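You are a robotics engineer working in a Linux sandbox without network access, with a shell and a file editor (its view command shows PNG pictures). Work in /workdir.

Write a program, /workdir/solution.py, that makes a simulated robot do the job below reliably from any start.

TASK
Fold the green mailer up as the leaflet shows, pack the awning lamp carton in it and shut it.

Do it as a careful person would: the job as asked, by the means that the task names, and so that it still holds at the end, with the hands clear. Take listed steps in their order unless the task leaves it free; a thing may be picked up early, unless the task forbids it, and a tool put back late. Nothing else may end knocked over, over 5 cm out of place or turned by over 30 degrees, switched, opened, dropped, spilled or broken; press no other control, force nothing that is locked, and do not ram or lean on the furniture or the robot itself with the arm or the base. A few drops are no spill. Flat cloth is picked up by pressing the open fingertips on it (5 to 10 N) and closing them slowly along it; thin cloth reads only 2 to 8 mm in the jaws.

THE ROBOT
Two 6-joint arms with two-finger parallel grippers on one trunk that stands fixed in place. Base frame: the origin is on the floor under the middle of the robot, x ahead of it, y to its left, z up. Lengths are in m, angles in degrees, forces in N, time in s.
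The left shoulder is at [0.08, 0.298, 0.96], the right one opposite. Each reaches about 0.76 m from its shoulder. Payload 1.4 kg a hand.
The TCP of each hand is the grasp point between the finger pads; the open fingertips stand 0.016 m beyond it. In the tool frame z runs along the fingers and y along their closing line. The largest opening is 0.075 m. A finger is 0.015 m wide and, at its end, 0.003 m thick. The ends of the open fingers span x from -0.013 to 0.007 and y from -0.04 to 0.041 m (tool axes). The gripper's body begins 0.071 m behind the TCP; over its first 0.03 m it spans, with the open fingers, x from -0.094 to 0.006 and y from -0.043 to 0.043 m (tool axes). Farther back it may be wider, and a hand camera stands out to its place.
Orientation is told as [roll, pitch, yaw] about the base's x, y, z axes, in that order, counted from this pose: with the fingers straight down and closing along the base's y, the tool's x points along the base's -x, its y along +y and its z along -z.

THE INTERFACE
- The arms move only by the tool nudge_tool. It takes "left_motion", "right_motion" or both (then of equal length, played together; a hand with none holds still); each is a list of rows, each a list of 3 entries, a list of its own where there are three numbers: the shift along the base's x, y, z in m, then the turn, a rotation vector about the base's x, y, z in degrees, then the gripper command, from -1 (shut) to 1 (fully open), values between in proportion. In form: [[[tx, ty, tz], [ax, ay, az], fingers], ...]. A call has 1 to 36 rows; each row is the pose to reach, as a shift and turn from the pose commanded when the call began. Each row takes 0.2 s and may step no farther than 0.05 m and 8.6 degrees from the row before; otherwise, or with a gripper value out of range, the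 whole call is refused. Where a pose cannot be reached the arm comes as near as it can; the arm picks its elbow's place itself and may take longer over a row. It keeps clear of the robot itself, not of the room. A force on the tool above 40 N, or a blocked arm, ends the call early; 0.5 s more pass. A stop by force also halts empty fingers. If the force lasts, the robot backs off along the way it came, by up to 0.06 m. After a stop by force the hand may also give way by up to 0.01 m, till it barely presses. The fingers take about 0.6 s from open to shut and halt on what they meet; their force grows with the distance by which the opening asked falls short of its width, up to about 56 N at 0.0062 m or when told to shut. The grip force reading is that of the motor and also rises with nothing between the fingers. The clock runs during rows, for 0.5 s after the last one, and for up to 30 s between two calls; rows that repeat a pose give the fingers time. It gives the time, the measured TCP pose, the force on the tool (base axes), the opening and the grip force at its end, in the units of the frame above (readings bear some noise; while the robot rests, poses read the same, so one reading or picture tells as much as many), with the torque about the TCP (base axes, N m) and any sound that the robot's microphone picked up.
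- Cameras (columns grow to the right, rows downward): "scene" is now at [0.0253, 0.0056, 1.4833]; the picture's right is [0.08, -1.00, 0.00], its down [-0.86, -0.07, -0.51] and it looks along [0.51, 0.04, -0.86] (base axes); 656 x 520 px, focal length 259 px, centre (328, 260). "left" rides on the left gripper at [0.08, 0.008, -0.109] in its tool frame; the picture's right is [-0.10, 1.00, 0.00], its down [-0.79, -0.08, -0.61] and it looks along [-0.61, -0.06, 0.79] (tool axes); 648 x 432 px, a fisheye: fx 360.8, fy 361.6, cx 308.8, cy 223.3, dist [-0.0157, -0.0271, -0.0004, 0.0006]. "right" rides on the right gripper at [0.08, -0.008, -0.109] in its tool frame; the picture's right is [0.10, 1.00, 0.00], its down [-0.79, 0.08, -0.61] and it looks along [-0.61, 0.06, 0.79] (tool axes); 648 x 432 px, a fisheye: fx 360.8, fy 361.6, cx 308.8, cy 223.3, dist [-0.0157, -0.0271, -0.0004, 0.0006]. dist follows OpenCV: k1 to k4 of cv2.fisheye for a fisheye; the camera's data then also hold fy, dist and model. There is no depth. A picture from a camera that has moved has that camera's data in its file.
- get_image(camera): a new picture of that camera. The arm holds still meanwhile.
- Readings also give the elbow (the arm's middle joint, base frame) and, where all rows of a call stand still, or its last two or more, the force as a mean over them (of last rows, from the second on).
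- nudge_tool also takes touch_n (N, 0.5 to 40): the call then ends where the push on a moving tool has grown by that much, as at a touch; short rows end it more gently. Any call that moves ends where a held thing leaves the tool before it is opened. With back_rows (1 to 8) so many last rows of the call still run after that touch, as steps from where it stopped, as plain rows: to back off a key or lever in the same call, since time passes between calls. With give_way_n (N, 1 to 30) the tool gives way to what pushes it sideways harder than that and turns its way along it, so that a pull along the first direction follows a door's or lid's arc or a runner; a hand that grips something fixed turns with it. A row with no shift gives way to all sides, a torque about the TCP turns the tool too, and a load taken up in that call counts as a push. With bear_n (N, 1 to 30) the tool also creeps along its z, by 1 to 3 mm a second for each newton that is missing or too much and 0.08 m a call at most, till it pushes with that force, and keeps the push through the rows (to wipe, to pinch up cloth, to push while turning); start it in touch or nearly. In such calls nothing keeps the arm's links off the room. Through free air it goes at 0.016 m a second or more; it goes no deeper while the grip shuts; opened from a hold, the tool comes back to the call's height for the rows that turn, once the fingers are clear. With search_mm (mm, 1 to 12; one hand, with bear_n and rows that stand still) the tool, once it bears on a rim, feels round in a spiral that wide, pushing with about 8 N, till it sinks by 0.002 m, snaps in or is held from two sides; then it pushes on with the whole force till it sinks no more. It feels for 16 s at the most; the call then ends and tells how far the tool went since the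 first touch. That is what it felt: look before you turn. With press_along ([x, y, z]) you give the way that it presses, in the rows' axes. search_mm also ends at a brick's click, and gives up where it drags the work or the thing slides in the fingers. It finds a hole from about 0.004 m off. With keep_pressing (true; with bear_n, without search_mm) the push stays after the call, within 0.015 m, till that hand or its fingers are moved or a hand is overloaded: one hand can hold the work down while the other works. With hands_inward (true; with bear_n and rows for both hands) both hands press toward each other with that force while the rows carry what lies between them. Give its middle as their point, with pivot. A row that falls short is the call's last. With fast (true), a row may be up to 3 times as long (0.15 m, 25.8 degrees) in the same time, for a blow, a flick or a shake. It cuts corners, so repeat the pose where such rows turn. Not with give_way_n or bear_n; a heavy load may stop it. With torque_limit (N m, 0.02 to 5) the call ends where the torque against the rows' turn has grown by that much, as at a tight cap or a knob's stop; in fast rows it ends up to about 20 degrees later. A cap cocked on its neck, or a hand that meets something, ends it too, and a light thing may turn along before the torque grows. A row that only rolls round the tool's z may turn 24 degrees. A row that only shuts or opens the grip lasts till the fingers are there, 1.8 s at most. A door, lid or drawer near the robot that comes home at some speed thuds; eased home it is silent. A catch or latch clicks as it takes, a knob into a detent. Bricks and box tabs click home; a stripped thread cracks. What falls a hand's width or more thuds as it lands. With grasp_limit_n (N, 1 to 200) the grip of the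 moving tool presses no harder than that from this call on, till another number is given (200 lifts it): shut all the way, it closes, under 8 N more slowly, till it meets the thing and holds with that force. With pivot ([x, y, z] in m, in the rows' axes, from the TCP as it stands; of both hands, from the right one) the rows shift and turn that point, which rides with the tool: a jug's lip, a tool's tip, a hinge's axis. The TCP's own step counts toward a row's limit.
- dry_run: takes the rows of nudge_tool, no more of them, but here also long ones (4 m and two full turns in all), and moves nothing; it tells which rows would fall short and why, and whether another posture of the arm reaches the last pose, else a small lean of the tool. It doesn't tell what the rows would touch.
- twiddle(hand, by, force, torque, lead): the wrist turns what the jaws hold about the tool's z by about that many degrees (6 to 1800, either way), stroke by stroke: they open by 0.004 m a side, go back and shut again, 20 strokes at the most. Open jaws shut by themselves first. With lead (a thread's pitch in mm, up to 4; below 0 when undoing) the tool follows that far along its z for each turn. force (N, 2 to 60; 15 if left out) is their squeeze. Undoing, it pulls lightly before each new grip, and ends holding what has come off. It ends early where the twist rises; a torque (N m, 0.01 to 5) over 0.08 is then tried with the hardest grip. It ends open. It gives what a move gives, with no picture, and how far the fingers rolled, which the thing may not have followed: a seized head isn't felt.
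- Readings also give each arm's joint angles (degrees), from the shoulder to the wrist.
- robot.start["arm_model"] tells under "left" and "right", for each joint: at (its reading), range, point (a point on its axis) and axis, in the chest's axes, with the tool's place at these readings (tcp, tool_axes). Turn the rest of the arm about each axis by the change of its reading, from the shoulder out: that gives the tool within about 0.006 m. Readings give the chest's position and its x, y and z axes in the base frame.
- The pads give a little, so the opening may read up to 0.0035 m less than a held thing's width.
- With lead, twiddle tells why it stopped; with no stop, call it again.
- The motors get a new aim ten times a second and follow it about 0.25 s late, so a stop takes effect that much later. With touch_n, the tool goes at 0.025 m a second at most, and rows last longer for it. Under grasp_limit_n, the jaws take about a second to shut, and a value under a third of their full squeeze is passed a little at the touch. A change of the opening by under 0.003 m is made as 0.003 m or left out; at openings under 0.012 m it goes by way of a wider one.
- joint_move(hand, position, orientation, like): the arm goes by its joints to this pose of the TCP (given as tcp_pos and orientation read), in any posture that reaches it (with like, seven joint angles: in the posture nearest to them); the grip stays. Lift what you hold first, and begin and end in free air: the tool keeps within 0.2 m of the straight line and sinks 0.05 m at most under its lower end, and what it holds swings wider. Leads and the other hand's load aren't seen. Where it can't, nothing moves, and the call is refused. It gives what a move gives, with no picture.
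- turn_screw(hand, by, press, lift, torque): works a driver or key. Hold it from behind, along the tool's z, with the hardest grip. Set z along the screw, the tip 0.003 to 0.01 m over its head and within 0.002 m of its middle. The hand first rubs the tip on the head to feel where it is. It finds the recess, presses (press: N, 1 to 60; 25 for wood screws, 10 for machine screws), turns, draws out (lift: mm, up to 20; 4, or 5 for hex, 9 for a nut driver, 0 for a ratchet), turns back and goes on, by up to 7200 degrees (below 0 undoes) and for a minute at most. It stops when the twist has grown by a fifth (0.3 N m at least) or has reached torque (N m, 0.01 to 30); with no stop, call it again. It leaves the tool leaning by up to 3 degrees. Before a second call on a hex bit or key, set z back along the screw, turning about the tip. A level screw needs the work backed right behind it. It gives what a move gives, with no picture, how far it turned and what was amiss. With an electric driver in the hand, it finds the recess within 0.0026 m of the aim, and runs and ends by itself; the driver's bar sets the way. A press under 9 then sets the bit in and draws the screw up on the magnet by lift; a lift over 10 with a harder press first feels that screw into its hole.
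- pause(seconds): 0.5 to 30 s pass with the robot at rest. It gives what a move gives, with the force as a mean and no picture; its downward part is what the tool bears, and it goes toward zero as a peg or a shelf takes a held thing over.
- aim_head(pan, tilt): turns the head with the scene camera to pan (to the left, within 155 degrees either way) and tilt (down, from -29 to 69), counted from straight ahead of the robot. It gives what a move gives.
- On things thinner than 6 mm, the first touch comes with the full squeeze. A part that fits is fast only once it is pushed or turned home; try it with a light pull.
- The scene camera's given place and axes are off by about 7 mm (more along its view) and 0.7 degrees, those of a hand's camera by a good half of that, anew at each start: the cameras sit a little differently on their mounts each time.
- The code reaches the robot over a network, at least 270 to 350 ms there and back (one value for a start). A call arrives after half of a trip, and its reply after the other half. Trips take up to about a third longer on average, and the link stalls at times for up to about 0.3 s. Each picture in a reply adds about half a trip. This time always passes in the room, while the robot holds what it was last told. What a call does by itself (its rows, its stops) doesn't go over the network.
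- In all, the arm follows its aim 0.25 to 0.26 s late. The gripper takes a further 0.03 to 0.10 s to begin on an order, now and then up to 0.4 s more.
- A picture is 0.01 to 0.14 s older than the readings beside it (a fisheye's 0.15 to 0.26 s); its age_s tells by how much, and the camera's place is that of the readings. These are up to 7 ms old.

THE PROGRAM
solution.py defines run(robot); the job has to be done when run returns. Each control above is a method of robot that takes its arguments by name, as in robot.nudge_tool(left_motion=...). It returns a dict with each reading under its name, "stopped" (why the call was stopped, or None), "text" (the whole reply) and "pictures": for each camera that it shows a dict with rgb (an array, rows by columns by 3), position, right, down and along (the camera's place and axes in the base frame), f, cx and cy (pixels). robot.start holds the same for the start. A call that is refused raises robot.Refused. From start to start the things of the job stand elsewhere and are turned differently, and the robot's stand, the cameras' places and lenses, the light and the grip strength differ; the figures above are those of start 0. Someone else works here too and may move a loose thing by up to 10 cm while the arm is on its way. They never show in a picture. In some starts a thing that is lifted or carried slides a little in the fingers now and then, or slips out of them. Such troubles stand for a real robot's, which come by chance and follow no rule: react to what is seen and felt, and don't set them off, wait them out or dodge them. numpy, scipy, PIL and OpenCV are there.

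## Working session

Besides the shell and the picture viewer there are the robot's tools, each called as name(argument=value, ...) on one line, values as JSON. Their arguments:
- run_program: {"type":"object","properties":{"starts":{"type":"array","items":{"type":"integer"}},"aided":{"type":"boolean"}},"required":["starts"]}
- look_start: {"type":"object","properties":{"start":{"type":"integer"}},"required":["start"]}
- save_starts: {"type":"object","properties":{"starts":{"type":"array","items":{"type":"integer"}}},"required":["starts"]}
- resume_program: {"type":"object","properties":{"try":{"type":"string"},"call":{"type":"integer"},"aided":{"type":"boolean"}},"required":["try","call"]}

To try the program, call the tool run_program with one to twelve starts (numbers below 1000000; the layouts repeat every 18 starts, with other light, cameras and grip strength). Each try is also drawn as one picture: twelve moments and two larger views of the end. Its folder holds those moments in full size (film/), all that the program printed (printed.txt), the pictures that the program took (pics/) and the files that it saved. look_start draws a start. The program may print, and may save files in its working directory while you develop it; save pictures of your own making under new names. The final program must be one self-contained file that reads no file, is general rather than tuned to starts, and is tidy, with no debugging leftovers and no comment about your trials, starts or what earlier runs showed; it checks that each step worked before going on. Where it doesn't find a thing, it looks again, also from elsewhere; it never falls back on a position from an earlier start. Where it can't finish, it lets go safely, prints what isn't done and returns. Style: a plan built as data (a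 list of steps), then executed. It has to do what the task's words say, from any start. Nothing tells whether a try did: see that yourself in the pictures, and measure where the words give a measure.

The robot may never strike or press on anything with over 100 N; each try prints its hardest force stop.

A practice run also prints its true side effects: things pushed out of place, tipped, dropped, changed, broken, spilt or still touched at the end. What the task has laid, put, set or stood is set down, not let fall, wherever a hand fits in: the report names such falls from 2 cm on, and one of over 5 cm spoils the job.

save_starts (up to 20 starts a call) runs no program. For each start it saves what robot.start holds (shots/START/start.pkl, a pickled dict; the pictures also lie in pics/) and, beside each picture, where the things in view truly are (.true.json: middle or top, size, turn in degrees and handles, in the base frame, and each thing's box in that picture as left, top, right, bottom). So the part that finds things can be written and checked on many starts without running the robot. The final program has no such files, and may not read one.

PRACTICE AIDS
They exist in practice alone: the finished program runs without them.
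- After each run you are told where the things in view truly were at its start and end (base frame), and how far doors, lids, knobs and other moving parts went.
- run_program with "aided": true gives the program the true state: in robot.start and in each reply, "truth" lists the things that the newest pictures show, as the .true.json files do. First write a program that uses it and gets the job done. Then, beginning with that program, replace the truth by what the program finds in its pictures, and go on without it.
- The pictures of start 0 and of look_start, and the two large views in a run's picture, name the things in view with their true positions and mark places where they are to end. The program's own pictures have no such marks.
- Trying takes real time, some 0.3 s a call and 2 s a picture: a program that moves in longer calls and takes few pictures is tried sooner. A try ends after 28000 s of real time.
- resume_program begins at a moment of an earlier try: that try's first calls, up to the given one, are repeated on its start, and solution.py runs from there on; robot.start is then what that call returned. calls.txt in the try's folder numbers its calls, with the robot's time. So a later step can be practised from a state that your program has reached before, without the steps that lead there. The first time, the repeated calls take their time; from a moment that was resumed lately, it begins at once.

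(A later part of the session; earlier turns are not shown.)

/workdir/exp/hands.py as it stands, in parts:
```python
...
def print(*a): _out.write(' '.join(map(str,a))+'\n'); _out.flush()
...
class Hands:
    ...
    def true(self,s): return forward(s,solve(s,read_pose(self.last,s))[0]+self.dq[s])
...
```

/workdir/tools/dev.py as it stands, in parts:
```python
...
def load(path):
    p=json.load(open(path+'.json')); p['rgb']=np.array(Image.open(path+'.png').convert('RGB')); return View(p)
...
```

```bash
cd /workdir; cat src/kin.py src/cam.py src/model.py; cat exp/hands.py
```

```text
import time

import cv2
import numpy as np
from scipy import ndimage
from scipy.optimize import least_squares
from scipy.spatial.transform import Rotation

SIDES = ("left", "right")
MIRROR = {"left": -1.0, "right": 1.0}
DOWN = np.diag([-1.0, 1.0, -1.0])
WRIST_TO_TCP = np.array([0.044, 0.0, 0.1663])
UPPER_ARM, FOREARM, FOREARM_BEND, WRIST_LINK = 0.264, np.hypot(0.245, 0.06), np.arctan2(0.06, 0.245), 0.074
JOINT_LOW = np.radians([-148, -88, -88, -178, -88, -118])
JOINT_HIGH = np.radians([148, 118, 85, -2, 88, 118])


def vec(*values):
    return np.array(values, float)


def unit(v):
    return np.asarray(v, float) / np.linalg.norm(v)


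def rx(a):
    c, s = np.cos(a), np.sin(a)
    return np.array([[1, 0, 0], [0, c, -s], [0, s, c]])


def ry(a):
    c, s = np.cos(a), np.sin(a)
    return np.array([[c, 0, s], [0, 1, 0], [-s, 0, c]])


def rz(a):
    c, s = np.cos(a), np.sin(a)
    return np.array([[c, -s, 0], [s, c, 0], [0, 0, 1]])


def turn(rotvec):
    return cv2.Rodrigues(np.asarray(rotvec, float))[0]


def rotvec(R):
    return Rotation.from_matrix(R).as_rotvec()


def pose(R=np.eye(3), p=(0, 0, 0)):
    T = np.eye(4)
    T[:3, :3], T[:3, 3] = R, p
    return T


def inverse(T):
    return pose(T[:3, :3].T, -T[:3, :3].T @ T[:3, 3])


def apply(T, points):
    return np.asarray(points, float) @ T[:3, :3].T + T[:3, 3]


def blend(A, B, t):
    return pose(turn(t * rotvec(B[:3, :3] @ A[:3, :3].T)) @ A[:3, :3], (1 - t) * A[:3, 3] + t * B[:3, 3])


def gap(A, B):
    """Distance and angle between two poses."""
    return np.linalg.norm(A[:3, 3] - B[:3, 3]), np.linalg.norm(rotvec(B[:3, :3] @ A[:3, :3].T))


def arm_base(side):
    return vec(0.06, -0.3 * MIRROR[side], 0.96)


def chain(side, q):
    """Tool pose, and a point on and the direction of each joint's axis."""
    R0 = rz(q[0])
    R1, R2, R3 = R0 @ ry(q[1]), R0 @ ry(q[1] + q[2]), R0 @ ry(q[1] + q[2] + q[3])
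    R4 = R3 @ rx(-q[4])
    R5 = R4 @ rz(-q[5]) @ DOWN
    shoulder = arm_base(side) + 0.02 * R0[:, 0]
    elbow = shoulder + UPPER_ARM * R1[:, 2]
    wrist = elbow + R2 @ vec(0.245, 0, 0.06)
    centre = wrist - WRIST_LINK * R3[:, 2]
    points = np.array([arm_base(side), shoulder, elbow, wrist, centre, centre])
    axes = np.array([R0[:, 2], R0[:, 1], R0[:, 1], R0[:, 1], -R3[:, 0], -R4[:, 2]])
    return pose(R5, centre + R5 @ WRIST_TO_TCP), points, axes


def forward(side, q):
    return chain(side, q)[0]


def jacobian(side, q):
    T, points, axes = chain(side, q)
    return np.vstack([np.cross(axes, T[:3, 3] - points).T, axes.T])


def solve(side, T):
    """Joint angles for a tool pose, and the room (rad) left to the nearest limit; below 0: out of reach."""
    centre = T[:3, 3] - T[:3, :3] @ WRIST_TO_TCP - arm_base(side)
    yaw = np.arctan2(centre[1], centre[0])
    M = rz(-yaw) @ T[:3, :3] @ DOWN
    pitch = np.arctan2(M[0, 2], M[2, 2])
    swing = np.arcsin(np.clip(M[1, 2], -1, 1))
    roll = -np.arctan2(M[1, 0], M[1, 1])
    r = np.hypot(centre[0], centre[1]) - 0.02 + WRIST_LINK * np.sin(pitch)
    h = centre[2] + WRIST_LINK * np.cos(pitch)
    c = (r * r + h * h - UPPER_ARM ** 2 - FOREARM ** 2) / (2 * UPPER_ARM * FOREARM)
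    bend = np.arccos(np.clip(c, -1, 1))
    shoulder = np.arctan2(r, h) - np.arctan2(FOREARM * np.sin(bend), UPPER_ARM + FOREARM * np.cos(bend))
    elbow = bend - np.pi / 2 + FOREARM_BEND
    q = vec(yaw, shoulder, elbow, pitch - shoulder - elbow, swing, roll)
    room = min((q - JOINT_LOW).min(), (JOINT_HIGH - q).min(), bend - 0.25 if c < 1 else 0.75 - c)
    return q, room


def read_pose(reply, side):
    R = Rotation.from_euler("xyz", reply[side + "_orientation"], degrees=True).as_matrix() @ DOWN
    return pose(R, reply[side + "_tcp_pos"])


def read_joints(reply, side):
    a, s = np.radians(reply[side + "_joint angles"]), MIRROR[side]
    return vec(s * a[0], a[1], a[3] - np.pi / 2, a[4] - np.pi / 2, s * (a[5] - np.pi / 2), s * a[6])


def aim(pointing, back):
    """Tool axes: z along `pointing`, x (the camera's side) as near to `back` as can be."""
    z = unit(pointing)
    x = unit(np.asarray(back, float) - np.dot(back, z) * z)
    return np.column_stack([x, np.cross(z, x), z])


class View:
    """A picture with its lens; `T` is the camera's pose as the robot reads it."""

    def __init__(self, picture):
        self.rgb = np.asarray(picture["rgb"])
        axes = np.column_stack([picture["right"], picture["down"], picture["along"]])
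        self.T = pose(Rotation.from_matrix(axes).as_matrix(), picture["position"])
        self.focal = vec(picture["f"], picture.get("fy", picture["f"]))
        self.centre = vec(picture["cx"], picture["cy"])
        self.dist = np.asarray(picture["dist"]) if picture.get("model") == "fisheye" else None

    def bend(self, angle):
        a2 = angle * angle
        return angle * (1 + a2 * (self.dist[0] + a2 * (self.dist[1] + a2 * (self.dist[2] + a2 * self.dist[3]))))

    def pixels(self, points):
        """Pixels of points that are given in the camera's own frame."""
        if self.dist is None:
            return points[..., :2] / np.maximum(points[..., 2:], 1e-3) * self.focal + self.centre
        r = np.maximum(np.linalg.norm(points[..., :2], axis=-1, keepdims=True), 1e-9)
        angle = np.minimum(np.arctan2(r, points[..., 2:]), 1.45)
        return points[..., :2] / r * self.bend(angle) * self.focal + self.centre

    def rays(self, pixels):
        """Directions, in the camera's own frame, in which pixels look."""
        xy = (np.asarray(pixels, float) - self.centre) / self.focal
        if self.dist is None:
            d = np.concatenate([xy, np.ones_like(xy[..., :1])], -1)
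            return d / np.linalg.norm(d, axis=-1, keepdims=True)
        r = np.maximum(np.linalg.norm(xy, axis=-1, keepdims=True), 1e-9)
        grid = np.linspace(0, 1.45, 300)
        angle = np.interp(r, self.bend(grid), grid)
        return np.concatenate([xy / r * np.sin(angle), np.cos(angle)], -1)


# The mailer's frame: origin on the table under the middle of its floor, u to the right, v toward the lid, z up.
CARD = 0.003
HALF_U, HALF_V, WALL = 0.1083, 0.0665, 0.063
EAR_U, WING_U, TOP_U, INNER_U, END_U = 0.105, 0.0965, 0.1713, 0.1782, 0.2392
LID_V, FLAP_V, END_V = 0.1294, 0.2591, 0.3153


def both_halves(points):
    return points + [(-u, v) for u, v in points[::-1]]


def make_panels():
    """name: (parent, point on the crease, direction of the crease, outline in the flat blank)"""
    panels = {
        "floor": (None, (0, 0), (1, 0), both_halves([(HALF_U, -HALF_V), (HALF_U, HALF_V)])),
        "front": ("floor", (0, -HALF_V), (-1, 0), both_halves(
            [(0.003, -0.119), (0.008, -0.1225), (0.0108, -LID_V), (EAR_U, -LID_V), (EAR_U, -HALF_V)])),
        "back": ("floor", (0, HALF_V), (1, 0), both_halves([(EAR_U, HALF_V), (EAR_U, LID_V)])),
        "lid": ("back", (0, LID_V), (1, 0), both_halves([(WING_U, LID_V), (WING_U, FLAP_V)])),
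        "flap": ("lid", (0, FLAP_V), (1, 0), both_halves(
            [(0.0925, FLAP_V), (0.0918, 0.299), (0.0888, 0.3065), (0.083, 0.3122), (0.075, END_V)])),
    }
    ear = [(EAR_U, 0.0695), (0.162, 0.0695), (0.1674, 0.0745), (0.1674, 0.1118), (0.145, 0.1243), (EAR_U, 0.1272)]
    wing = [(WING_U, 0.133), (0.106, 0.1343), (0.1175, 0.1408), (0.131, 0.155), (0.141, 0.170), (0.1507, 0.188),
            (0.1507, 0.233), (WING_U, 0.2527)]
    for side, s in MIRROR.items():
        def add(name, parent, crease, outline):
            panels[f"{side} {name}"] = (parent, (s * crease, 0), (0, -s), [(s * u, v) for u, v in outline])
        add("front ear", "front", EAR_U, [(u, -v) for u, v in ear])
        add("back ear", "back", EAR_U, ear)
        add("outer", "floor", HALF_U, [(HALF_U, -HALF_V), (TOP_U, -HALF_V), (TOP_U, HALF_V), (HALF_U, HALF_V)])
        add("top", f"{side} outer", TOP_U, [(TOP_U, -0.0635), (INNER_U, -0.0635), (INNER_U, 0.0635), (TOP_U, 0.0635)])
        add("inner", f"{side} top", INNER_U, [(INNER_U, -0.0632), (END_U, -0.0602), (END_U, 0.0602), (INNER_U, 0.0632)])
        add("wing", "lid", WING_U, wing)
    return panels


PANELS = make_panels()


def fold(angles):
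    """Where each panel of the flat blank gets to, for crease angles in degrees."""
    placed = {"floor": np.eye(4)}
    for name, (parent, point, axis, _) in PANELS.items():
        if parent:
            R, pivot = turn(vec(*axis, 0) * np.radians(angles.get(name, 0.0))), vec(*point, CARD / 2)
            placed[name] = placed[parent] @ pose(R, pivot - R @ pivot)
    return placed


def trace_outline(outline, step=0.005):
    """Points along an outline with the outward direction at each, and the closed outline in short pieces."""
    corners = np.array(outline, float)
    following = np.roll(corners, -1, 0)
    sense = np.sign(np.sum(corners[:, 0] * following[:, 1] - corners[:, 1] * following[:, 0]))
    points, outward, ring = [], [], []
    for a, b in zip(corners, following):
        n, d = max(1, round(np.linalg.norm(b - a) / step)), unit(b - a)
        points += [a + (b - a) * (i + 0.5) / n for i in range(n)]
        outward += [sense * vec(d[1], -d[0])] * n
        ring += [a + (b - a) * i / n for i in range(0, n, 3)]
    return [np.column_stack([x, np.full(len(x), z)]) for x, z in ((points, CARD / 2), (outward, 0), (ring, CARD / 2))]


OUTLINES = {name: trace_outline(panel[3]) for name, panel in PANELS.items()}
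import pickle
np.set_printoptions(precision=4, suppress=True, linewidth=170)
FRICTION=np.radians([0.4,0.88,0.95,1.05,0.95,1.0])
STIFF=vec(75,75,75,13,13,10)
KEYS=('cmd','want','lead','dq','grip','ang','box','calls','push','at','mount','tilt')
_out=open('log.txt','w')
def print(*a): _out.write(' '.join(map(str,a))+'\n'); _out.flush()
TIP=vec(0,0,0.016)
GRID=[vec(0,0,0,a,b,c)*np.pi/180 for a in sorted(np.arange(-7.5,7.6,1.5),key=abs) for b in sorted(np.arange(-7.5,7.6,1.5),key=abs) for c in (0,-4,4)]
SHORT={'front wall':'front','back wall':'back','lid':'lid','tuck flap':'flap'}
for _s in SIDES:
    SHORT.update({_s+' front ear':_s+' front ear',_s+' back ear':_s+' back ear',_s+' outer wall':_s+' outer',_s+' wall top':_s+' top',_s+' inner wall':_s+' inner',_s+' lid wing':_s+' wing'})
def tool(tip,pointing,back,at=TIP):
    R=aim(pointing,back); return pose(R,np.asarray(tip,float)-R@at)
class Hands:
    def __init__(self, robot, state=None):
        self.robot=robot; self.last=robot.start; self.log=[]; self.t0=time.time()
        self.cmd={s:read_pose(robot.start,s) for s in SIDES}
        self.want={s:solve(s,self.cmd[s])[0] for s in SIDES}
        self.lead={s:np.zeros(6) for s in SIDES}
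        self.dq={s:np.zeros(6) for s in SIDES}
        self.grip={s:1.0 for s in SIDES}; self.ang={}; self.box=None; self.calls=0
        self.push={s:np.zeros(3) for s in SIDES}; self.at={s:TIP for s in SIDES}
        if state: self.__dict__.update(pickle.loads(state))
        else: self.mount={s:fit_mount(View(robot.start['pictures'][s]),s,0.075)[0] for s in SIDES}
        self.note(robot.start); self.states={}
    def note(self,r):
        for t in r.get('truth') or []:
            n=t['name'][13:]
            if t['name']=='green mailer': self.box=pose(rz(np.radians(t['yaw'])),[t['centre'][0],t['centre'][1],0.74]); self.tilt=(t['tilt'],t['centre'][2])
            elif n in SHORT: self.ang[SHORT[n]]=t['now']
            elif 'carton' in t['name']: self.carton=t
    def mark(self):
        self.calls+=1
        self.states[self.calls]=pickle.dumps({k:getattr(self,k) for k in KEYS})
    def true(self,s): return forward(s,solve(s,read_pose(self.last,s))[0]+self.dq[s])
    def wanted(self,s): return inverse(self.box)@forward(s,self.want[s]+self.dq[s])
    def tip(self,s): return apply(inverse(self.box)@self.true(s),self.at[s])
    def show(self,tag,sides=SIDES):
        print(f"[{self.calls}] {tag} t={self.last['time_s']} box",self.box[:2,3].round(3),round(np.degrees(np.arctan2(self.box[1,0],self.box[0,0]))),self.tilt,
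              ' '.join(f"{s[0]}{(self.tip(s)*1000).round(1)} F{(self.box[:3,:3].T@self.last[s+'_wrist_force']).round(0).astype(int)}" for s in sides),
              {k:round(v) for k,v in self.ang.items() if abs(v)>1.5})
    def play(self,qs,grips=None,push=None,**kw):
        P={}
        for s,Q in qs.items():
            P[s]=[self.cmd[s]]; F0=self.push[s]; F1=self.box[:3,:3]@np.array(push[s],float) if s in (push or {}) else F0
            for i,q in enumerate(Q):
                self.lead[s]=np.clip(self.lead[s]+(q-self.want[s])/np.radians(0.25),-1,1); self.want[s]=q
                J=jacobian(s,q); lever=forward(s,q)[:3,:3]@self.at[s]; F=F0+(F1-F0)*min(1,(i+1)/min(len(Q),3))
                P[s].append(forward(s,np.clip(q+FRICTION*self.lead[s]+J.T@np.r_[F,np.cross(lever,F)]/STIFF,JOINT_LOW,JOINT_HIGH)))
            self.push[s]=F1
        rows={s:[] for s in qs}
        for i in range(len(Q)):
            n=max(int(max(d/0.048,np.degrees(a)/8.3))+1 for d,a in (gap(P[s][i],P[s][i+1]) for s in qs))
            for s in qs: rows[s]+=[blend(P[s][i],P[s][i+1],(k+1)/n) for k in range(n)]
        for k in range(0,len(rows[s]),36):
            args={}
            for s in qs:
                C=self.cmd[s]; g=self.grip[s]=(grips or {}).get(s,self.grip[s])
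                args[s+'_motion']=[[(T[:3,3]-C[:3,3]).tolist(),np.degrees(rotvec(T[:3,:3]@C[:3,:3].T)).tolist(),float(g)] for T in rows[s][k:k+36]]
                self.cmd[s]=rows[s][k:k+36][-1]
            r=self.robot.nudge_tool(**args,**kw); self.last=r; self.note(r); self.mark()
            if r['stopped']: print('STOPPED',r['stopped'])
            extra=[l for l in r['text'].split('\n') if not l.startswith(('left_','right_','chest','head','time_s','left joints','right joints'))]
            if extra: print('TEXT',extra)
            self.log.append(dict(kind='move',qs=qs,cmd=dict(self.cmd),lead=dict(self.lead),real=time.time()-self.t0,r={k:v for k,v in r.items() if k not in('pictures',)}))
        return r
    def go(self,ways,grips=None,push=None,step=0.035,ang=6.5,hold=0,frame=None,**kw):
        """ways: side -> pose or list of poses in the box frame (lists of equal length)"""
        F=self.box if frame is None else frame
        ways={s:[F@T for T in (w if isinstance(w,list) else [w])] for s,w in ways.items()}
        at={s:forward(s,self.want[s]+self.dq[s]) for s in ways}; qs={s:[] for s in ways}
        for k in range(len(next(iter(ways.values())))):
            n=1
            for s in ways:
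                d,a=gap(at[s],ways[s][k]); n=max(n,int(np.ceil(d/step)),int(np.ceil(np.degrees(a)/ang)))
            for s in ways:
                for i in range(n):
                    q,room=solve(s,blend(at[s],ways[s][k],(i+1)/n))
                    if room<0 and i==n-1: print('NO ROOM',s,np.degrees(q).round(0),room)
                    qs[s].append(np.clip(q-self.dq[s],JOINT_LOW,JOINT_HIGH))
                at[s]=ways[s][k]
        for s in qs: qs[s]+=[qs[s][-1]]*hold
        return self.play(qs,grips,push,**kw)
    def pic(self,cam):
        r=self.robot.get_image(camera=cam); self.note(r); self.mark()
        self.log.append(dict(kind='pic',cam=cam,pic=r['pictures'][cam],cmd=dict(self.cmd),lead=dict(self.lead),real=time.time()-self.t0,box=self.box,ang=dict(self.ang),r={k:v for k,v in self.last.items() if k not in('pictures','truth')}))
        return View(r['pictures'][cam])
    def locate(self,s,first=False):
        V=self.pic(s); Tr=read_pose(self.last,s); q=solve(s,Tr)[0]; M=self.mount[s]
        dq0=self.dq[s]; C0=inverse(forward(s,q+dq0)@M)@self.box
        x0=np.zeros(6)
        if first:
            k=best_overlap(V,[nudged(x)@C0 for x in GRID],fold(self.ang))
            F=Fit([(V,lambda x:nudged(x)@C0)],lambda x:self.ang,[0.015]*3+[0.07]*3,GRID[k],reaches=(24,16,10,6))
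            x0=solve(s,self.box@inverse(nudged(F.x)@C0)@inverse(M))[0]-q-dq0
        F=Fit([(V,lambda x:inverse(forward(s,q+dq0+x)@M)@self.box)],lambda x:self.ang,np.radians([1,1,1,2,2,2])*(3 if first else 1),x0,reaches=(20,12,6,3))
        before=self.tip(s)
        if F.count>30: self.dq[s]=dq0+F.x
        print('locate',s,F.count,round(F.rms,2),np.degrees(self.dq[s]).round(1),'tip moved',((self.tip(s)-before)*1000).round(1))
        self.states[self.calls]=pickle.dumps({k:getattr(self,k) for k in KEYS})
    def save(self):
        pickle.dump(dict(log=self.log,states=self.states),open('log.pkl','wb')); print('real',time.time()-self.t0)
def pad(R,outward,opening=0.075):
    """inner end edge of the finger that lies toward `outward`"""
    return vec(0,np.sign(R[:,1]@np.array(outward,float))*opening/2,0.0155)
def run(robot):
    H=Hands(robot,globals().get('STATE'))
    try: main(H)
    except Exception:
        import traceback; print(traceback.format_exc())
    H.save()
```

```bash
cd /workdir; cat src/fit.py src/mount.py exp/e4.py tools/*.sh tools/fake.py tools/dev.py; ls runs/007_start22 runs/007_start22/*/ | head -60
```

```text
def sample(image, pixels):
    shape = pixels.shape[:-1]
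    flat = pixels.reshape(-1, 2).astype(np.float32)
    flat = np.pad(flat, ((0, -len(flat) % 256), (0, 0))).reshape(-1, 256, 2)
    values = cv2.remap(image, flat[..., 0], flat[..., 1], cv2.INTER_LINEAR, borderValue=0)
    return values.reshape(-1, *image.shape[2:])[:int(np.prod(shape))].reshape(*shape, *image.shape[2:])


class Colours:
    """What each pixel of a picture shows: green card, the table's wood, or anything bright enough to be background."""

    def __init__(self, rgb):
        r, g, b = cv2.split(cv2.GaussianBlur(rgb.astype(np.float32), (0, 0), 0.7))
        over_red, over_blue = (g - r) / (g + r + 12), (g - b) / (g + b + 12)
        self.tint = g - r
        self.green = ((over_red > 0.09) & (over_blue > 0.05) & (over_blue > 0.3 * over_red) & (g > 22)).astype(np.float32)
        self.wood = ((over_red < -0.025) & (over_blue > 0.07) & (r > 70)).astype(np.float32)
        self.clear = np.maximum(self.wood, (over_red < 0.06) & (g > 100))


def silhouette(view, C, placed, names=PANELS):
    """Mask of the mailer as a camera sees it; C takes the mailer's frame to the camera's."""
    mask = np.zeros(view.rgb.shape[:2], np.uint8)
    for name in names:
        ring = apply(C @ placed[name], OUTLINES[name][2])
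        if ring[:, 2].max() > 0:
            outline = np.round(np.clip(view.pixels(ring), -3000, 3000) * 8).astype(np.int32)
            cv2.fillPoly(mask, [outline], 1, shift=3)
    return mask.astype(np.float32)


def rim_points(view, C, placed, skip=()):
    """Points of the panels' rims that lie on the silhouette: (panel, point in the flat blank, outward in the picture)."""
    mask, found = silhouette(view, C, placed), []
    for name, (points, outward, _) in OUTLINES.items():
        if name in skip:
            continue
        T = C @ placed[name]
        sight = inverse(T)[:3, 3] - points
        upper = (sight[:, 2] > 0) ^ (np.sum(sight * outward, 1) > 0)
        points = points + np.outer(np.where(upper, 0.5, -0.5), vec(0, 0, CARD))
        local = apply(T, points)
        at = view.pixels(local)
        along = view.pixels(apply(T, points + 0.001 * np.cross(outward, vec(0, 0, 1)))) - at
        normal = along[:, ::-1] * (1, -1) / (np.linalg.norm(along, axis=1, keepdims=True) + 1e-9)
        normal *= np.sign(np.sum(normal * (view.pixels(apply(T, points + 0.001 * outward)) - at), 1))[:, None]
        seen = (local[:, 2] > 0.25 * np.linalg.norm(local, axis=1)) & (np.linalg.norm(along, axis=1) > 0.1)
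        seen &= np.all((at > 3) & (at < np.array(mask.shape[::-1]) - 4), 1)
        for distance in (2.5, 4.5, 7):
            seen &= sample(mask, at + distance * normal) < 0.3
        if seen.any():
            found.append((name, points[seen], normal[seen]))
    return found


def find_edges(colours, at, normal, reach):
    """How far along each normal the card really ends against the background; NaN where that is not seen."""
    steps = np.arange(-reach - 4, reach + 4.5, 1.0)
    lines = at[:, None] + steps[:, None] * normal[:, None]
    green, clear, tint = (sample(m, lines) for m in (colours.green, colours.clear, colours.tint))
    fall = tint[:, 3:-5] - tint[:, 5:-3]
    valid = (green[:, 1:-7] > 0.5) & (clear[:, 7:-1] > 0.5) & (clear[:, 8:] > 0.5)
    padded = np.pad(fall, ((0, 0), (1, 1)), mode="edge")
    valid &= (fall >= padded[:, :-2]) & (fall >= padded[:, 2:]) & (fall > 6)
    score = np.where(valid, np.minimum(fall, 25) - np.abs(steps[4:-4]) * 12 / reach, -1e3)
    k, rows = score.argmax(1), np.arange(len(at))
    a, b, c = padded[rows, k], padded[rows, k + 1], padded[rows, k + 2]
    offset = steps[4:-4][k] + np.clip(0.5 * (a - c) / np.minimum(a - 2 * b + c, -1e-3), -0.5, 0.5)
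    return np.where(valid.any(1), offset, np.nan)


class Fit:
    """Fits parameters, each of spread `sigma` about 0, so that the model's silhouette lies on the card's edges.
    `scenes` lists (view, function of the parameters giving mailer-to-camera); `shape` gives the crease angles."""

    def __init__(self, scenes, shape, sigma, start=None, reaches=(24, 12, 6, 3), skip=()):
        sigma = np.asarray(sigma, float)
        x = np.zeros(len(sigma)) if start is None else np.array(start, float)
        for view, _ in scenes:
            view.colours = getattr(view, "colours", None) or Colours(view.rgb)
        self.count, self.rms, information = 0, np.inf, np.eye(len(x))
        for reach in reaches:
            placed = fold(shape(x))
            rims = [rim_points(view, camera(x), placed, skip) for view, camera in scenes]
            if not any(rims):
                break

            def project(y):
                moved = fold(shape(y))
                return [view.pixels(apply(camera(y), np.vstack([apply(moved[n], p) for n, p, _ in rim])))
                        for (view, camera), rim in zip(scenes, rims) if rim]

            at, normals = project(x), [np.vstack([r[2] for r in rim]) for rim in rims if rim]
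            seen = [view for (view, _), rim in zip(scenes, rims) if rim]
            offset = np.concatenate([find_edges(v.colours, a, n, reach) for v, a, n in zip(seen, at, normals)])
            at, normal, good = np.vstack(at), np.vstack(normals), np.isfinite(offset)
            J = np.column_stack([np.sum((np.vstack(project(x + 1e-3 * d)) - at) * normal, 1) / 1e-3
                                 for d in np.diag(sigma)])[good]
            offset, step = offset[good], np.zeros(len(x))
            for width in np.geomspace(reach, max(0.6, reach / 8), 6):
                weight = 1 / (1 + ((offset - J @ step) / width) ** 2) ** 2 / (4 * max(1.0, reach / 6) ** 2)
                information = J.T @ (J * weight[:, None]) + np.eye(len(x))
                step = np.linalg.solve(information, J.T @ (weight * offset) - x / sigma)
            x = x + step * sigma
            miss = np.abs(offset - J @ step)
            self.count, self.rms = int((miss < 1.5).sum()), np.sqrt(np.mean(np.minimum(miss, 1.5) ** 2)) if len(miss) else np.inf
        self.x, self.covariance = x, np.linalg.inv(information) * np.outer(sigma, sigma)


def nudged(x, pivot=(0, 0, 0)):
    """A small motion: x[:3] shifts, x[3:6] turns about the pivot."""
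    R = turn(x[3:6])
    return pose(R, np.asarray(pivot) - R @ pivot + x[:3])


def best_overlap(view, cameras, placed):
    """Which of several mailer-to-camera poses puts the card on green and its surroundings on wood."""
    view.colours = getattr(view, "colours", None) or Colours(view.rgb)
    rim = rim_points(view, cameras[0], placed)
    if not rim:
        return 0
    points = np.vstack([apply(placed[n], p) for n, p, _ in rim])[::2]
    normal = np.vstack([r[2] for r in rim])[::2]
    sign = cv2.GaussianBlur(view.colours.green - view.colours.wood, (0, 0), 3)
    at = view.pixels(np.array([apply(C, points) for C in cameras]))
    return int(np.argmax((sample(sign, at - 7 * normal) - sample(sign, at + 7 * normal)).sum(1)))


# A finger's outline as its hand's camera sees it: (x, outward from the pad's face, z) in the tool frame.
FINGER_OUTLINE = np.array([(0.006, 0.025, -0.055), (0.006, 0.0073, -0.0111), (0.006, 0.0025, 0.0159),
                           (0.006, -0.0004, 0.0147), (-0.0076, 0.0002, 0.016), (-0.043, 0.0008, -0.031)])


def nominal_mount(side):
    s = MIRROR[side]
    axes = np.column_stack([(0.0975 * s, 0.995, 0), (-0.7865, 0.077 * s, -0.613), (-0.61, 0.0595 * s, 0.79)])
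    return pose(Rotation.from_matrix(axes).as_matrix(), (0.08, -0.0078 * s, -0.1096))


def finger_rim(opening, outline=FINGER_OUTLINE, counts=(10, 12, 4, 5, 20)):
    """Points on both fingers' outlines, with a neighbour farther along each and the side on which the finger lies."""
    starts = np.vstack([np.linspace(a, b, 2 * n + 1)[1::2] for a, b, n in zip(outline, outline[1:], counts)])
    ends = starts + 1e-4 * np.repeat([unit(d) for d in np.diff(outline, axis=0)], counts, axis=0)
    both = [np.vstack([(p + (0, opening / 2, 0)) * (1, s, 1) for s in (1, -1)]) for p in (starts, ends)]
    return both[0], both[1], np.repeat([1, -1], len(starts))


def fit_mount(view, side, opening):
    """The camera's true pose on its hand, from where it sees the open fingers; also how many edge points agree."""
    light = np.log(cv2.GaussianBlur(view.rgb.astype(np.float32).max(2), (0, 0), 0.8) + 25)
    points, onward, sense = finger_rim(opening)
    sigma = vec(0.004, 0.004, 0.004, 0.007, 0.007, 0.007)

    def project(x, p=points):
        return view.pixels(apply(inverse(nominal_mount(side) @ nudged(x)), p))

    along = project(np.zeros(6), onward) - project(np.zeros(6))
    normal = along[:, ::-1] * (1, -1) * -sense[:, None] / np.linalg.norm(along, axis=1, keepdims=True)
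    across = np.arange(-0.012, 0.0121, 0.0015)
    trials = [vec(a, b, c, 0, 0, 0) for a in across for b in across for c in across[::2]]
    at = np.array([project(x) for x in trials])
    x = trials[np.argmax(np.minimum(sample(light, at + 4 * normal) - sample(light, at - 4 * normal), 0.4).sum(1))]
    for reach in (8, 4, 3):
        at, steps = project(x), np.arange(-reach - 1, reach + 1.1, 0.25)
        profile = np.exp(sample(light, at[:, None] + steps[:, None] * normal[:, None]))
        rise = profile[:, 8:] - profile[:, :-8]
        offset, good = steps[4:-4][rise.argmax(1)], rise.max(1) > 10
        J = np.column_stack([np.sum((project(x + 1e-3 * d) - at) * normal, 1) / 1e-3 for d in np.diag(sigma)])
        step = np.zeros(6)
        for width in (reach, 2, 1, 1):
            weight = good / (1 + ((offset - J @ step) / width) ** 2) ** 2
            step = np.linalg.solve(J.T @ (J * weight[:, None]) + np.eye(6), J.T @ (weight * offset) - x / sigma)
        x = x + step * sigma
    fit_mount.debug = (x, np.where(good, offset - J @ step, np.nan), normal)
    return nominal_mount(side) @ nudged(x), int(np.sum(good & (np.abs(offset - J @ step) < 1)))
up=vec(0,0,1)
def scoop(H,s,hinge,out,L,back,tilt=10,hold=None,lean=(0,0,0),phis=(4,10,18,26,34),F=6):
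    hinge=vec(*hinge); out=vec(*out); a=np.radians(tilt); pr=-np.sin(a)*out-np.cos(a)*up+vec(*lean)
    A=H.at[s]=pad(aim(pr,back),out); o='left' if s=='right' else 'right'
    T=lambda r,z: tool(hinge+out*r+up*z,pr,back,A)
    H.go({s:T(L+0.01,0.08),o:pose(hold[:3,:3],hold[:3,3]+[0,0,0.08])},{o:-1,s:1})
    H.locate(s,True); H.locate(o,True)
    H.go({s:T(L+0.008,0.015),o:hold},step=0.02)
    H.locate(s); H.show('low')
    H.go({s:T(L+0.006,0.000),o:hold},push={s:(0,0,-2),o:(0,0,-10)},step=0.005); H.show('down')
    H.go({s:T(L,0.000)},push={s:-F*out-3*up},step=0.002); H.show('in')
    H.pic(s)
    for phi in phis:
        p=np.radians(phi); H.go({s:T(L*np.cos(p),L*np.sin(p))},push={s:-F*(out*np.cos(p)+up*np.sin(p))},step=0.004); H.show(f'phi {phi}')
    H.pic(s)
    H.go({s:T(L+0.015,L*np.sin(p))},push={s:(0,0,0)},step=0.01); H.show('off'); H.pic('scene')
    return T
def bends(H,s,T,L,r=0.045):
    H.go({s:[T(L+0.01,0.004),T(L-0.003,0.004),T(L-0.008,0.03)]},step=0.01); H.show('under')
    for phi in (65,95,125,150):
        p=np.radians(phi); z=min(r*np.sin(p),0.04)
        H.go({s:[T(0.04/np.tan(np.radians(min(phi,100))),0.04),T(z/np.tan(p)+0.001,z)]},push={s:(0,0,0)},step=0.012); H.show(f'push {phi}')
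        H.go({s:[T(z/np.tan(p)+0.02,z+0.01),T(L+0.005,0.025)]},step=0.015); H.show('release')
    H.go({s:T(L+0.005,0.025)},hold=15); H.show('later'); H.pic('scene')
def main(H):
    f=H.robot.start['pictures']['scene']['f']; v=int(np.argmin(abs(np.array(FS)-f))); print('variant',v)
    if v==0:
        T=scoop(H,'right',(0.1083,0,0),(1,0,0),0.131,(0,-1,0),hold=tool([-0.04,0,0.003],(0.2,0,-1),(0,-1,0)),phis=(2,5,10,15,20,27,35))
    if v==1:
        T=scoop(H,'right',(0.085,-0.0665,0),(0,-1,0),0.063,(1,0,0),lean=(-0.4,0,0),hold=tool([-0.09,0.03,0.003],(0.6,0,-1),(0,-1,0))); bends(H,'right',T,0.063)
    if v==2:
        T=scoop(H,'right',(0.105,0.093,0),(1,0,0),0.0624,(0,-1,0),hold=tool([-0.06,0.02,0.003],(0.3,0,-1),(0,-1,0))); bends(H,'right',T,0.0624)
def main0(H): pass
#!/bin/bash
cd /workdir; cat "$@" > solution.py; python3 -c "import ast;ast.parse(open('solution.py').read())"
tools/build.sh src/kin.py src/cam.py src/model.py src/fit.py src/mount.py exp/hands.py exp/fs.py "$@"
#!/bin/bash
for d in "$@"; do echo "== $d"; sed -e 's/ (0, 0.74[12])//' -e 's/  */ /g' -e 's/\[ /[/g' -e "s/'//g" -e 's/right /R/g' -e 's/left /L/g' $d/log.txt | cut -c1-230; done
# kinematic stand-in, only to catch program errors before a run
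import pickle,sys,json,os
i=sys.argv[1]; src=open('/workdir/solution.py').read(); os.makedirs('/tmp/fk',exist_ok=True); os.chdir('/tmp/fk'); G={}; exec(src,G); np=G['np']
class R:
    class Refused(Exception): pass
    def __init__(s):
        s.start=pickle.load(open(f'/workdir/shots/{i}/start.pkl','rb')); s.start['truth']=json.load(open(f'/workdir/shots/{i}/pics/000_scene.true.json'))['things']; s.r=dict(s.start); s.T={k:G['read_pose'](s.start,k) for k in G['SIDES']}
    def nudge_tool(s,**k):
        for side in G['SIDES']:
            if side+'_motion' in k:
                m=k[side+'_motion'][-1]; T=s.T[side]=G['pose'](G['turn'](np.radians(m[1]))@s.T[side][:3,:3],s.T[side][:3,3]+m[0]); n=len(k[side+'_motion'])
                s.r[side+'_tcp_pos']=T[:3,3]; s.r[side+'_orientation']=G['Rotation'].from_matrix(T[:3,:3]@G['DOWN']).as_euler('xyz',degrees=True)
        s.r['time_s']=round(s.r['time_s']+0.85+0.2*n,1)
        return dict(s.r)
    def pause(s,**k): return dict(s.r)
    def get_image(s,camera): p=dict(s.start['pictures'][camera]); p['rgb']=p['rgb']*0; return dict(pictures={camera:p})
G['run'](R()); print(''.join(l for l in open('log.txt') if l[0]!='[' and not l.startswith('locate'))[-2500:], [l for l in open('log.txt') if l[0]=='['][-1:])
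import pickle,json,sys,os,glob
sys.path.insert(0,'/workdir/tools')
from mont import montage
from PIL import Image, ImageDraw
for f in ['kin','cam','model','fit','mount']: exec(open(f'/workdir/src/{f}.py').read())
np.set_printoptions(precision=4,suppress=True,linewidth=200)
def load(path):
    p=json.load(open(path+'.json')); p['rgb']=np.array(Image.open(path+'.png').convert('RGB')); return View(p)
def truths(i):
    T={}
    for c in ['scene','left','right']:
        for t in json.load(open(f'/workdir/shots/{i}/pics/000_{c}.true.json'))['things']: T[t['name']]=t
    return T
def truth(i):
    m=truths(i)['green mailer']; return pose(rz(np.radians(m['yaw'])),[m['centre'][0],m['centre'][1],0.74])
def overlay(V,C,angles={},scale=2):
    im=cv2.resize(V.rgb,None,fx=scale,fy=scale,interpolation=cv2.INTER_CUBIC); placed=fold(angles)
    for n in PANELS:
        px=V.pixels(apply(C@placed[n],OUTLINES[n][0]+[0,0,CARD/2]))
        for p in px: 
            if abs(p).max()<2000: cv2.circle(im,tuple(np.round(((p+0.5)*scale-0.5)*8).astype(int).tolist()),6,(255,0,0),-1,cv2.LINE_AA,3)
    return im
GRID=[vec(0,0,0,a,b,c)*np.pi/180 for a in sorted(np.arange(-7.5,7.6,1.5),key=abs) for b in sorted(np.arange(-7.5,7.6,1.5),key=abs) for c in (0,-3,3)]
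def handfit(V,B,angles={}):
    C0=inverse(V.T)@B
    cam=lambda x: nudged(x)@C0
    k=best_overlap(V,[cam(x) for x in GRID],fold(angles))
    F=Fit([(V,cam)],lambda x:angles,[0.015]*3+[0.07]*3,GRID[k],reaches=(24,16,10,6,3,3))
    return F,cam(F.x)
runs/007_start22:
calls.txt
film
film.png
log.pkl
log.txt
pics
printed.txt
solution.py

runs/007_start22/film/:
00_0s.png
01_6s.png
02_12s.png
03_18s.png
04_22s.png
05_29s.png
06_29s.png
07_37s.png
08_42s.png
09_49s.png
10_49s.png
11_50s.png

runs/007_start22/pics/:
000_left.json
000_left.png
000_right.json
000_right.png
000_scene.json
000_scene.png
002_right.json
002_right.png
003_left.json
003_left.png
006_right.json
006_right.png
010_right.json
010_right.png
017_right.json
017_right.png
019_scene.json
019_scene.png
034_scene.json
034_scene.png
```

View /workdir/start0/pics/000_scene.png

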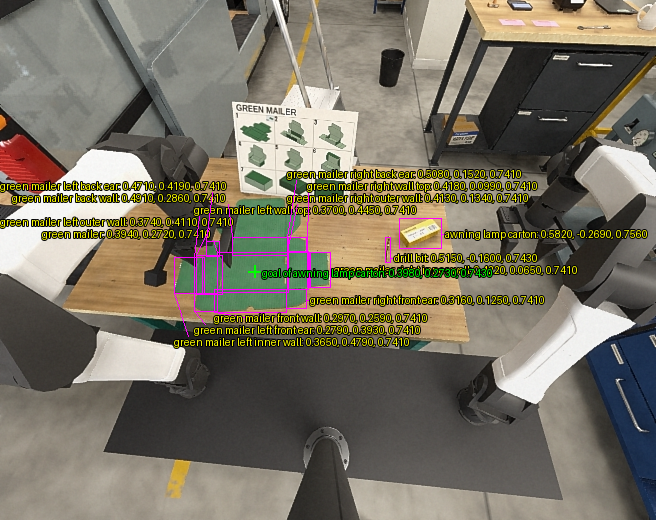

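```bash
cd /workdir; python3 -c "
import json
d=json.load(open('shots/4/pics/000_scene.true.json'))
for k,v in d.items():
    if k!='things': print(k,v)
for t in d['things']: print(t)
" | cut -c1-520 | head -30; tools/lg.sh runs/007_start40 | cut -c1-200; ls out
```

```text
time_s 0.0
{'name': 'green mailer', 'centre': [0.422, 0.079, 0.741], 'size': [0.216, 0.133, 0.003], 'yaw': -110.0, 'tilt': 0, 'foot_top_z': [0.74, 0.743], 'box': [256, 260, 337, 317]}
{'name': 'awning lamp carton', 'centre': [0.738, -0.245, 0.756], 'size': [0.13, 0.052, 0.032], 'yaw': -81.0, 'tilt': 0, 'foot_top_z': [0.74, 0.772], 'box': [369, 198, 408, 218]}
{'name': 'green mailer inside', 'top': [0.426, 0.078, 0.743], 'size': [0.172, 0.106], 'yaw': -110.0}
{'name': 'green mailer front wall', 'centre': [0.33, 0.112, 0.741], 'moves': 'turns', 'axis': [0.33, 0.94, 0.0], 'pivot': [0.36, 0.101, 0.741], 'now': 0.0, 'shut_open': [90.0, 0.0], 'box': [247, 296, 323, 337]}
{'name': 'green mailer left front ear', 'centre': [0.376, 0.239, 0.741], 'handles': [[0.388, 0.26, 0.741]], 'moves': 'turns', 'axis': [0.94, -0.33, 0.0], 'pivot': [0.364, 0.211, 0.741], 'now': -0.0, 'shut_open': [90.0, 0.0], 'box': [231, 294, 256, 314]}
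{'name': 'green mailer right front ear', 'centre': [0.286, -0.016, 0.741], 'handles': [[0.282, -0.04, 0.741]], 'moves': 'turns', 'axis': [-0.94, 0.33, 0.0], 'pivot': [0.294, 0.013, 0.741], 'now': -0.0, 'shut_open': [90.0, 0.0], 'box': [316, 318, 343, 340]}
{'name': 'green mailer left outer wall', 'centre': [0.469, 0.211, 0.741], 'moves': 'turns', 'axis': [0.94, -0.33, 0.0], 'pivot': [0.459, 0.181, 0.741], 'now': 0.0, 'shut_open': [90.0, 0.0], 'box': [245, 259, 274, 295]}
{'name': 'green mailer right outer wall', 'centre': [0.376, -0.053, 0.741], 'moves': 'turns', 'axis': [-0.94, 0.33, 0.0], 'pivot': [0.386, -0.023, 0.741], 'now': 0.0, 'shut_open': [90.0, 0.0], 'box': [324, 279, 357, 324]}
{'name': 'green mailer left wall top', 'centre': [0.481, 0.244, 0.741], 'moves': 'turns', 'axis': [0.94, -0.33, 0.0], 'pivot': [0.48, 0.241, 0.741], 'now': 0.0, 'shut_open': [90.0, 0.0]}
{'name': 'green mailer back wall', 'centre': [0.515, 0.046, 0.741], 'moves': 'turns', 'axis': [-0.33, -0.94, 0.0], 'pivot': [0.485, 0.057, 0.741], 'now': -0.0, 'shut_open': [90.0, 0.0], 'box': [275, 247, 342, 278]}
{'name': 'green mailer right wall top', 'centre': [0.364, -0.086, 0.741], 'moves': 'turns', 'axis': [-0.94, 0.33, 0.0], 'pivot': [0.365, -0.082, 0.741], 'now': 0.0, 'shut_open': [90.0, 0.0], 'box': [345, 285, 358, 324]}
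{'name': 'green mailer left inner wall', 'centre': [0.492, 0.276, 0.741], 'handles': [[0.5, 0.298, 0.741]], 'moves': 'turns', 'axis': [0.94, -0.33, 0.0], 'pivot': [0.482, 0.247, 0.741], 'now': 0.0, 'shut_open': [90.0, 0.0]}
{'name': 'green mailer left back ear', 'centre': [0.559, 0.174, 0.741], 'handles': [[0.563, 0.198, 0.741]], 'moves': 'turns', 'axis': [0.94, -0.33, 0.0], 'pivot': [0.551, 0.145, 0.741], 'now': 0.0, 'shut_open': [90.0, 0.0]}
{'name': 'green mailer right inner wall', 'centre': [0.352, -0.118, 0.741], 'handles': [[0.345, -0.14, 0.741]], 'moves': 'turns', 'axis': [-0.94, 0.33, 0.0], 'pivot': [0.363, -0.089, 0.741], 'now': 0.0, 'shut_open': [90.0, 0.0], 'box': [347, 286, 378, 329]}
{'name': 'green mailer right back ear', 'centre': [0.468, -0.08, 0.741], 'handles': [[0.456, -0.102, 0.741]], 'moves': 'turns', 'axis': [-0.94, 0.33, 0.0], 'pivot': [0.48, -0.053, 0.741], 'now': 0.0, 'shut_open': [90.0, 0.0], 'box': [337, 263, 359, 283]}
{'name': 'green mailer lid', 'centre': [0.606, 0.014, 0.741], 'moves': 'turns', 'axis': [-0.33, -0.94, 0.0], 'pivot': [0.544, 0.036, 0.741], 'now': -0.0, 'shut_open': [90.0, 0.0], 'box': [285, 219, 351, 262]}
== runs/007_start40
variant 2
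locate R197 0.48 [0.5 -2.5 3.8 -3.2 1.5 1.8] tip moved [0.3 -1.6 1.1]
locate L227 0.46 [1.7 2. -3.7 3.6 1.7 -4.9] tip moved [-3.9 -0.6 4.3]
locate R122 0.66 [0.6 -2.4 4.2 -3.8 1.4 1.7] tip moved [-0.8 -0.6 -1.7]
[5] low t=7.3 box [0.422 0.079] -110 l[-62.5 19.6 5.6] F[0 0 2] r[172.8 90.1 16.3] F[-1 0 1] {}
[6] down t=9.3 box [0.422 0.079] -110 l[-62.8 21.4 1. ] F[-1 7 14] r[173.8 88.6 1.8] F[5 -7 4] {}
[7] in t=10.9 box [0.422 0.079] -110 l[-62.9 21.5 1. ] F[-1 5 14] r[162.3 89.3 2.3] F[11 -6 2] {}
[9] phi 4 t=12.7 box [0.422 0.079] -110 l[-62.9 21.5 1. ] F[-2 6 14] r[162.2 89.8 7.4] F[8 -3 0] {Rback ear: 4}
[10] phi 10 t=13.9 box [0.422 0.079] -110 l[-62.9 21.5 1. ] F[-2 6 14] r[161.6 90. 10.5] F[8 -2 -2] {Rback ear: 7}
[11] phi 18 t=15.4 box [0.422 0.079] -110 l[-62.9 21.5 1. ] F[-1 6 14] r[161.8 90.2 12.5] F[6 0 -3] {Rback ear: 8}
[12] phi 26 t=16.8 box [0.422 0.079] -109 l[-62.6 22.5 1. ] F[-2 6 14] r[162.9 87.3 15.1] F[5 2 -2] {Rback ear: 11}
[13] phi 34 t=18.3 box [0.422 0.079] -109 l[-62.6 22.5 1. ] F[-1 5 13] r[157.8 87.5 29.7] F[8 -6 1] {Rback ear: 26}
[15] off t=20.3 box [0.422 0.079] -109 l[-62.5 22.5 1. ] F[-1 6 15] r[183.7 92.1 28.6] F[-5 5 -1] {Rback ear: 8}
[17] under t=23.4 box [0.422 0.079] -109 l[-62.5 22.4 1. ] F[-2 4 14] r[161.6 90.1 24.5] F[1 -2 -2] {Rback ear: 9}
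[18] push 65 t=25.3 box [0.422 0.079] -109 l[-62.5 22.5 1. ] F[-2 4 14] r[125.7 95.9 43. ] F[1 0 1] {Rback ear: 9}
[19] release t=27.1 box [0.422 0.079] -109 l[-62.5 22.5 1. ] F[-3 5 13] r[177.5 86.6 14.5] F[-5 6 -3] {Rback ear: 9}
[20] push 95 t=29.6 box [0.422 0.079] -109 l[-62.5 22.5 1. ] F[-3 6 13] r[100.9 94.9 44.8] F[3 -4 1] {Rback ear: 9}
[21] release t=31.6 box [0.422 0.079] -109 l[-62.5 22.5 1. ] F[-2 3 14] r[178.7 87.4 14.3] F[-6 7 -2] {Rback ear: 9}
NO ROOM R[29. 75. -62. -20. -7. 49.] -0.005481422689435994
[22] push 125 t=34.3 box [0.422 0.079] -109 l[-62.5 22.4 1. ] F[-2 5 14] r[73.7 96.3 44.6] F[4 -3 1] {Rback ear: 9}
[23] release t=36.7 box [0.422 0.079] -109 l[-62.5 22.4 1. ] F[-3 4 14] r[178.5 85.9 15.4] F[-5 7 -2] {Rback ear: 9}
NO ROOM R[30. 83. -76. -15. -6. 50.] -0.2806113794121263
[24] push 150 t=39.7 box [0.422 0.079] -109 l[-62.5 22.4 1. ] F[-1 3 14] r[71.9 92.7 26.7] F[2 -2 0] {Rback ear: 9}
[25] release t=42.1 box [0.422 0.079] -109 l[-62.5 22.4 1. ] F[-3 4 14] r[177.5 88. 15.5] F[-6 6 -2] {Rback ear: 7}
[26] later t=46.2 box [0.422 0.079] -109 l[-62.5 22.4 1. ] F[-2 4 12] r[176. 90.4 15.7] F[-4 5 -1] {Rback ear: 7}
real 218.14522075653076
l002.png
l004.png
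l006.png
l009.png
m1.png
m2.png
```

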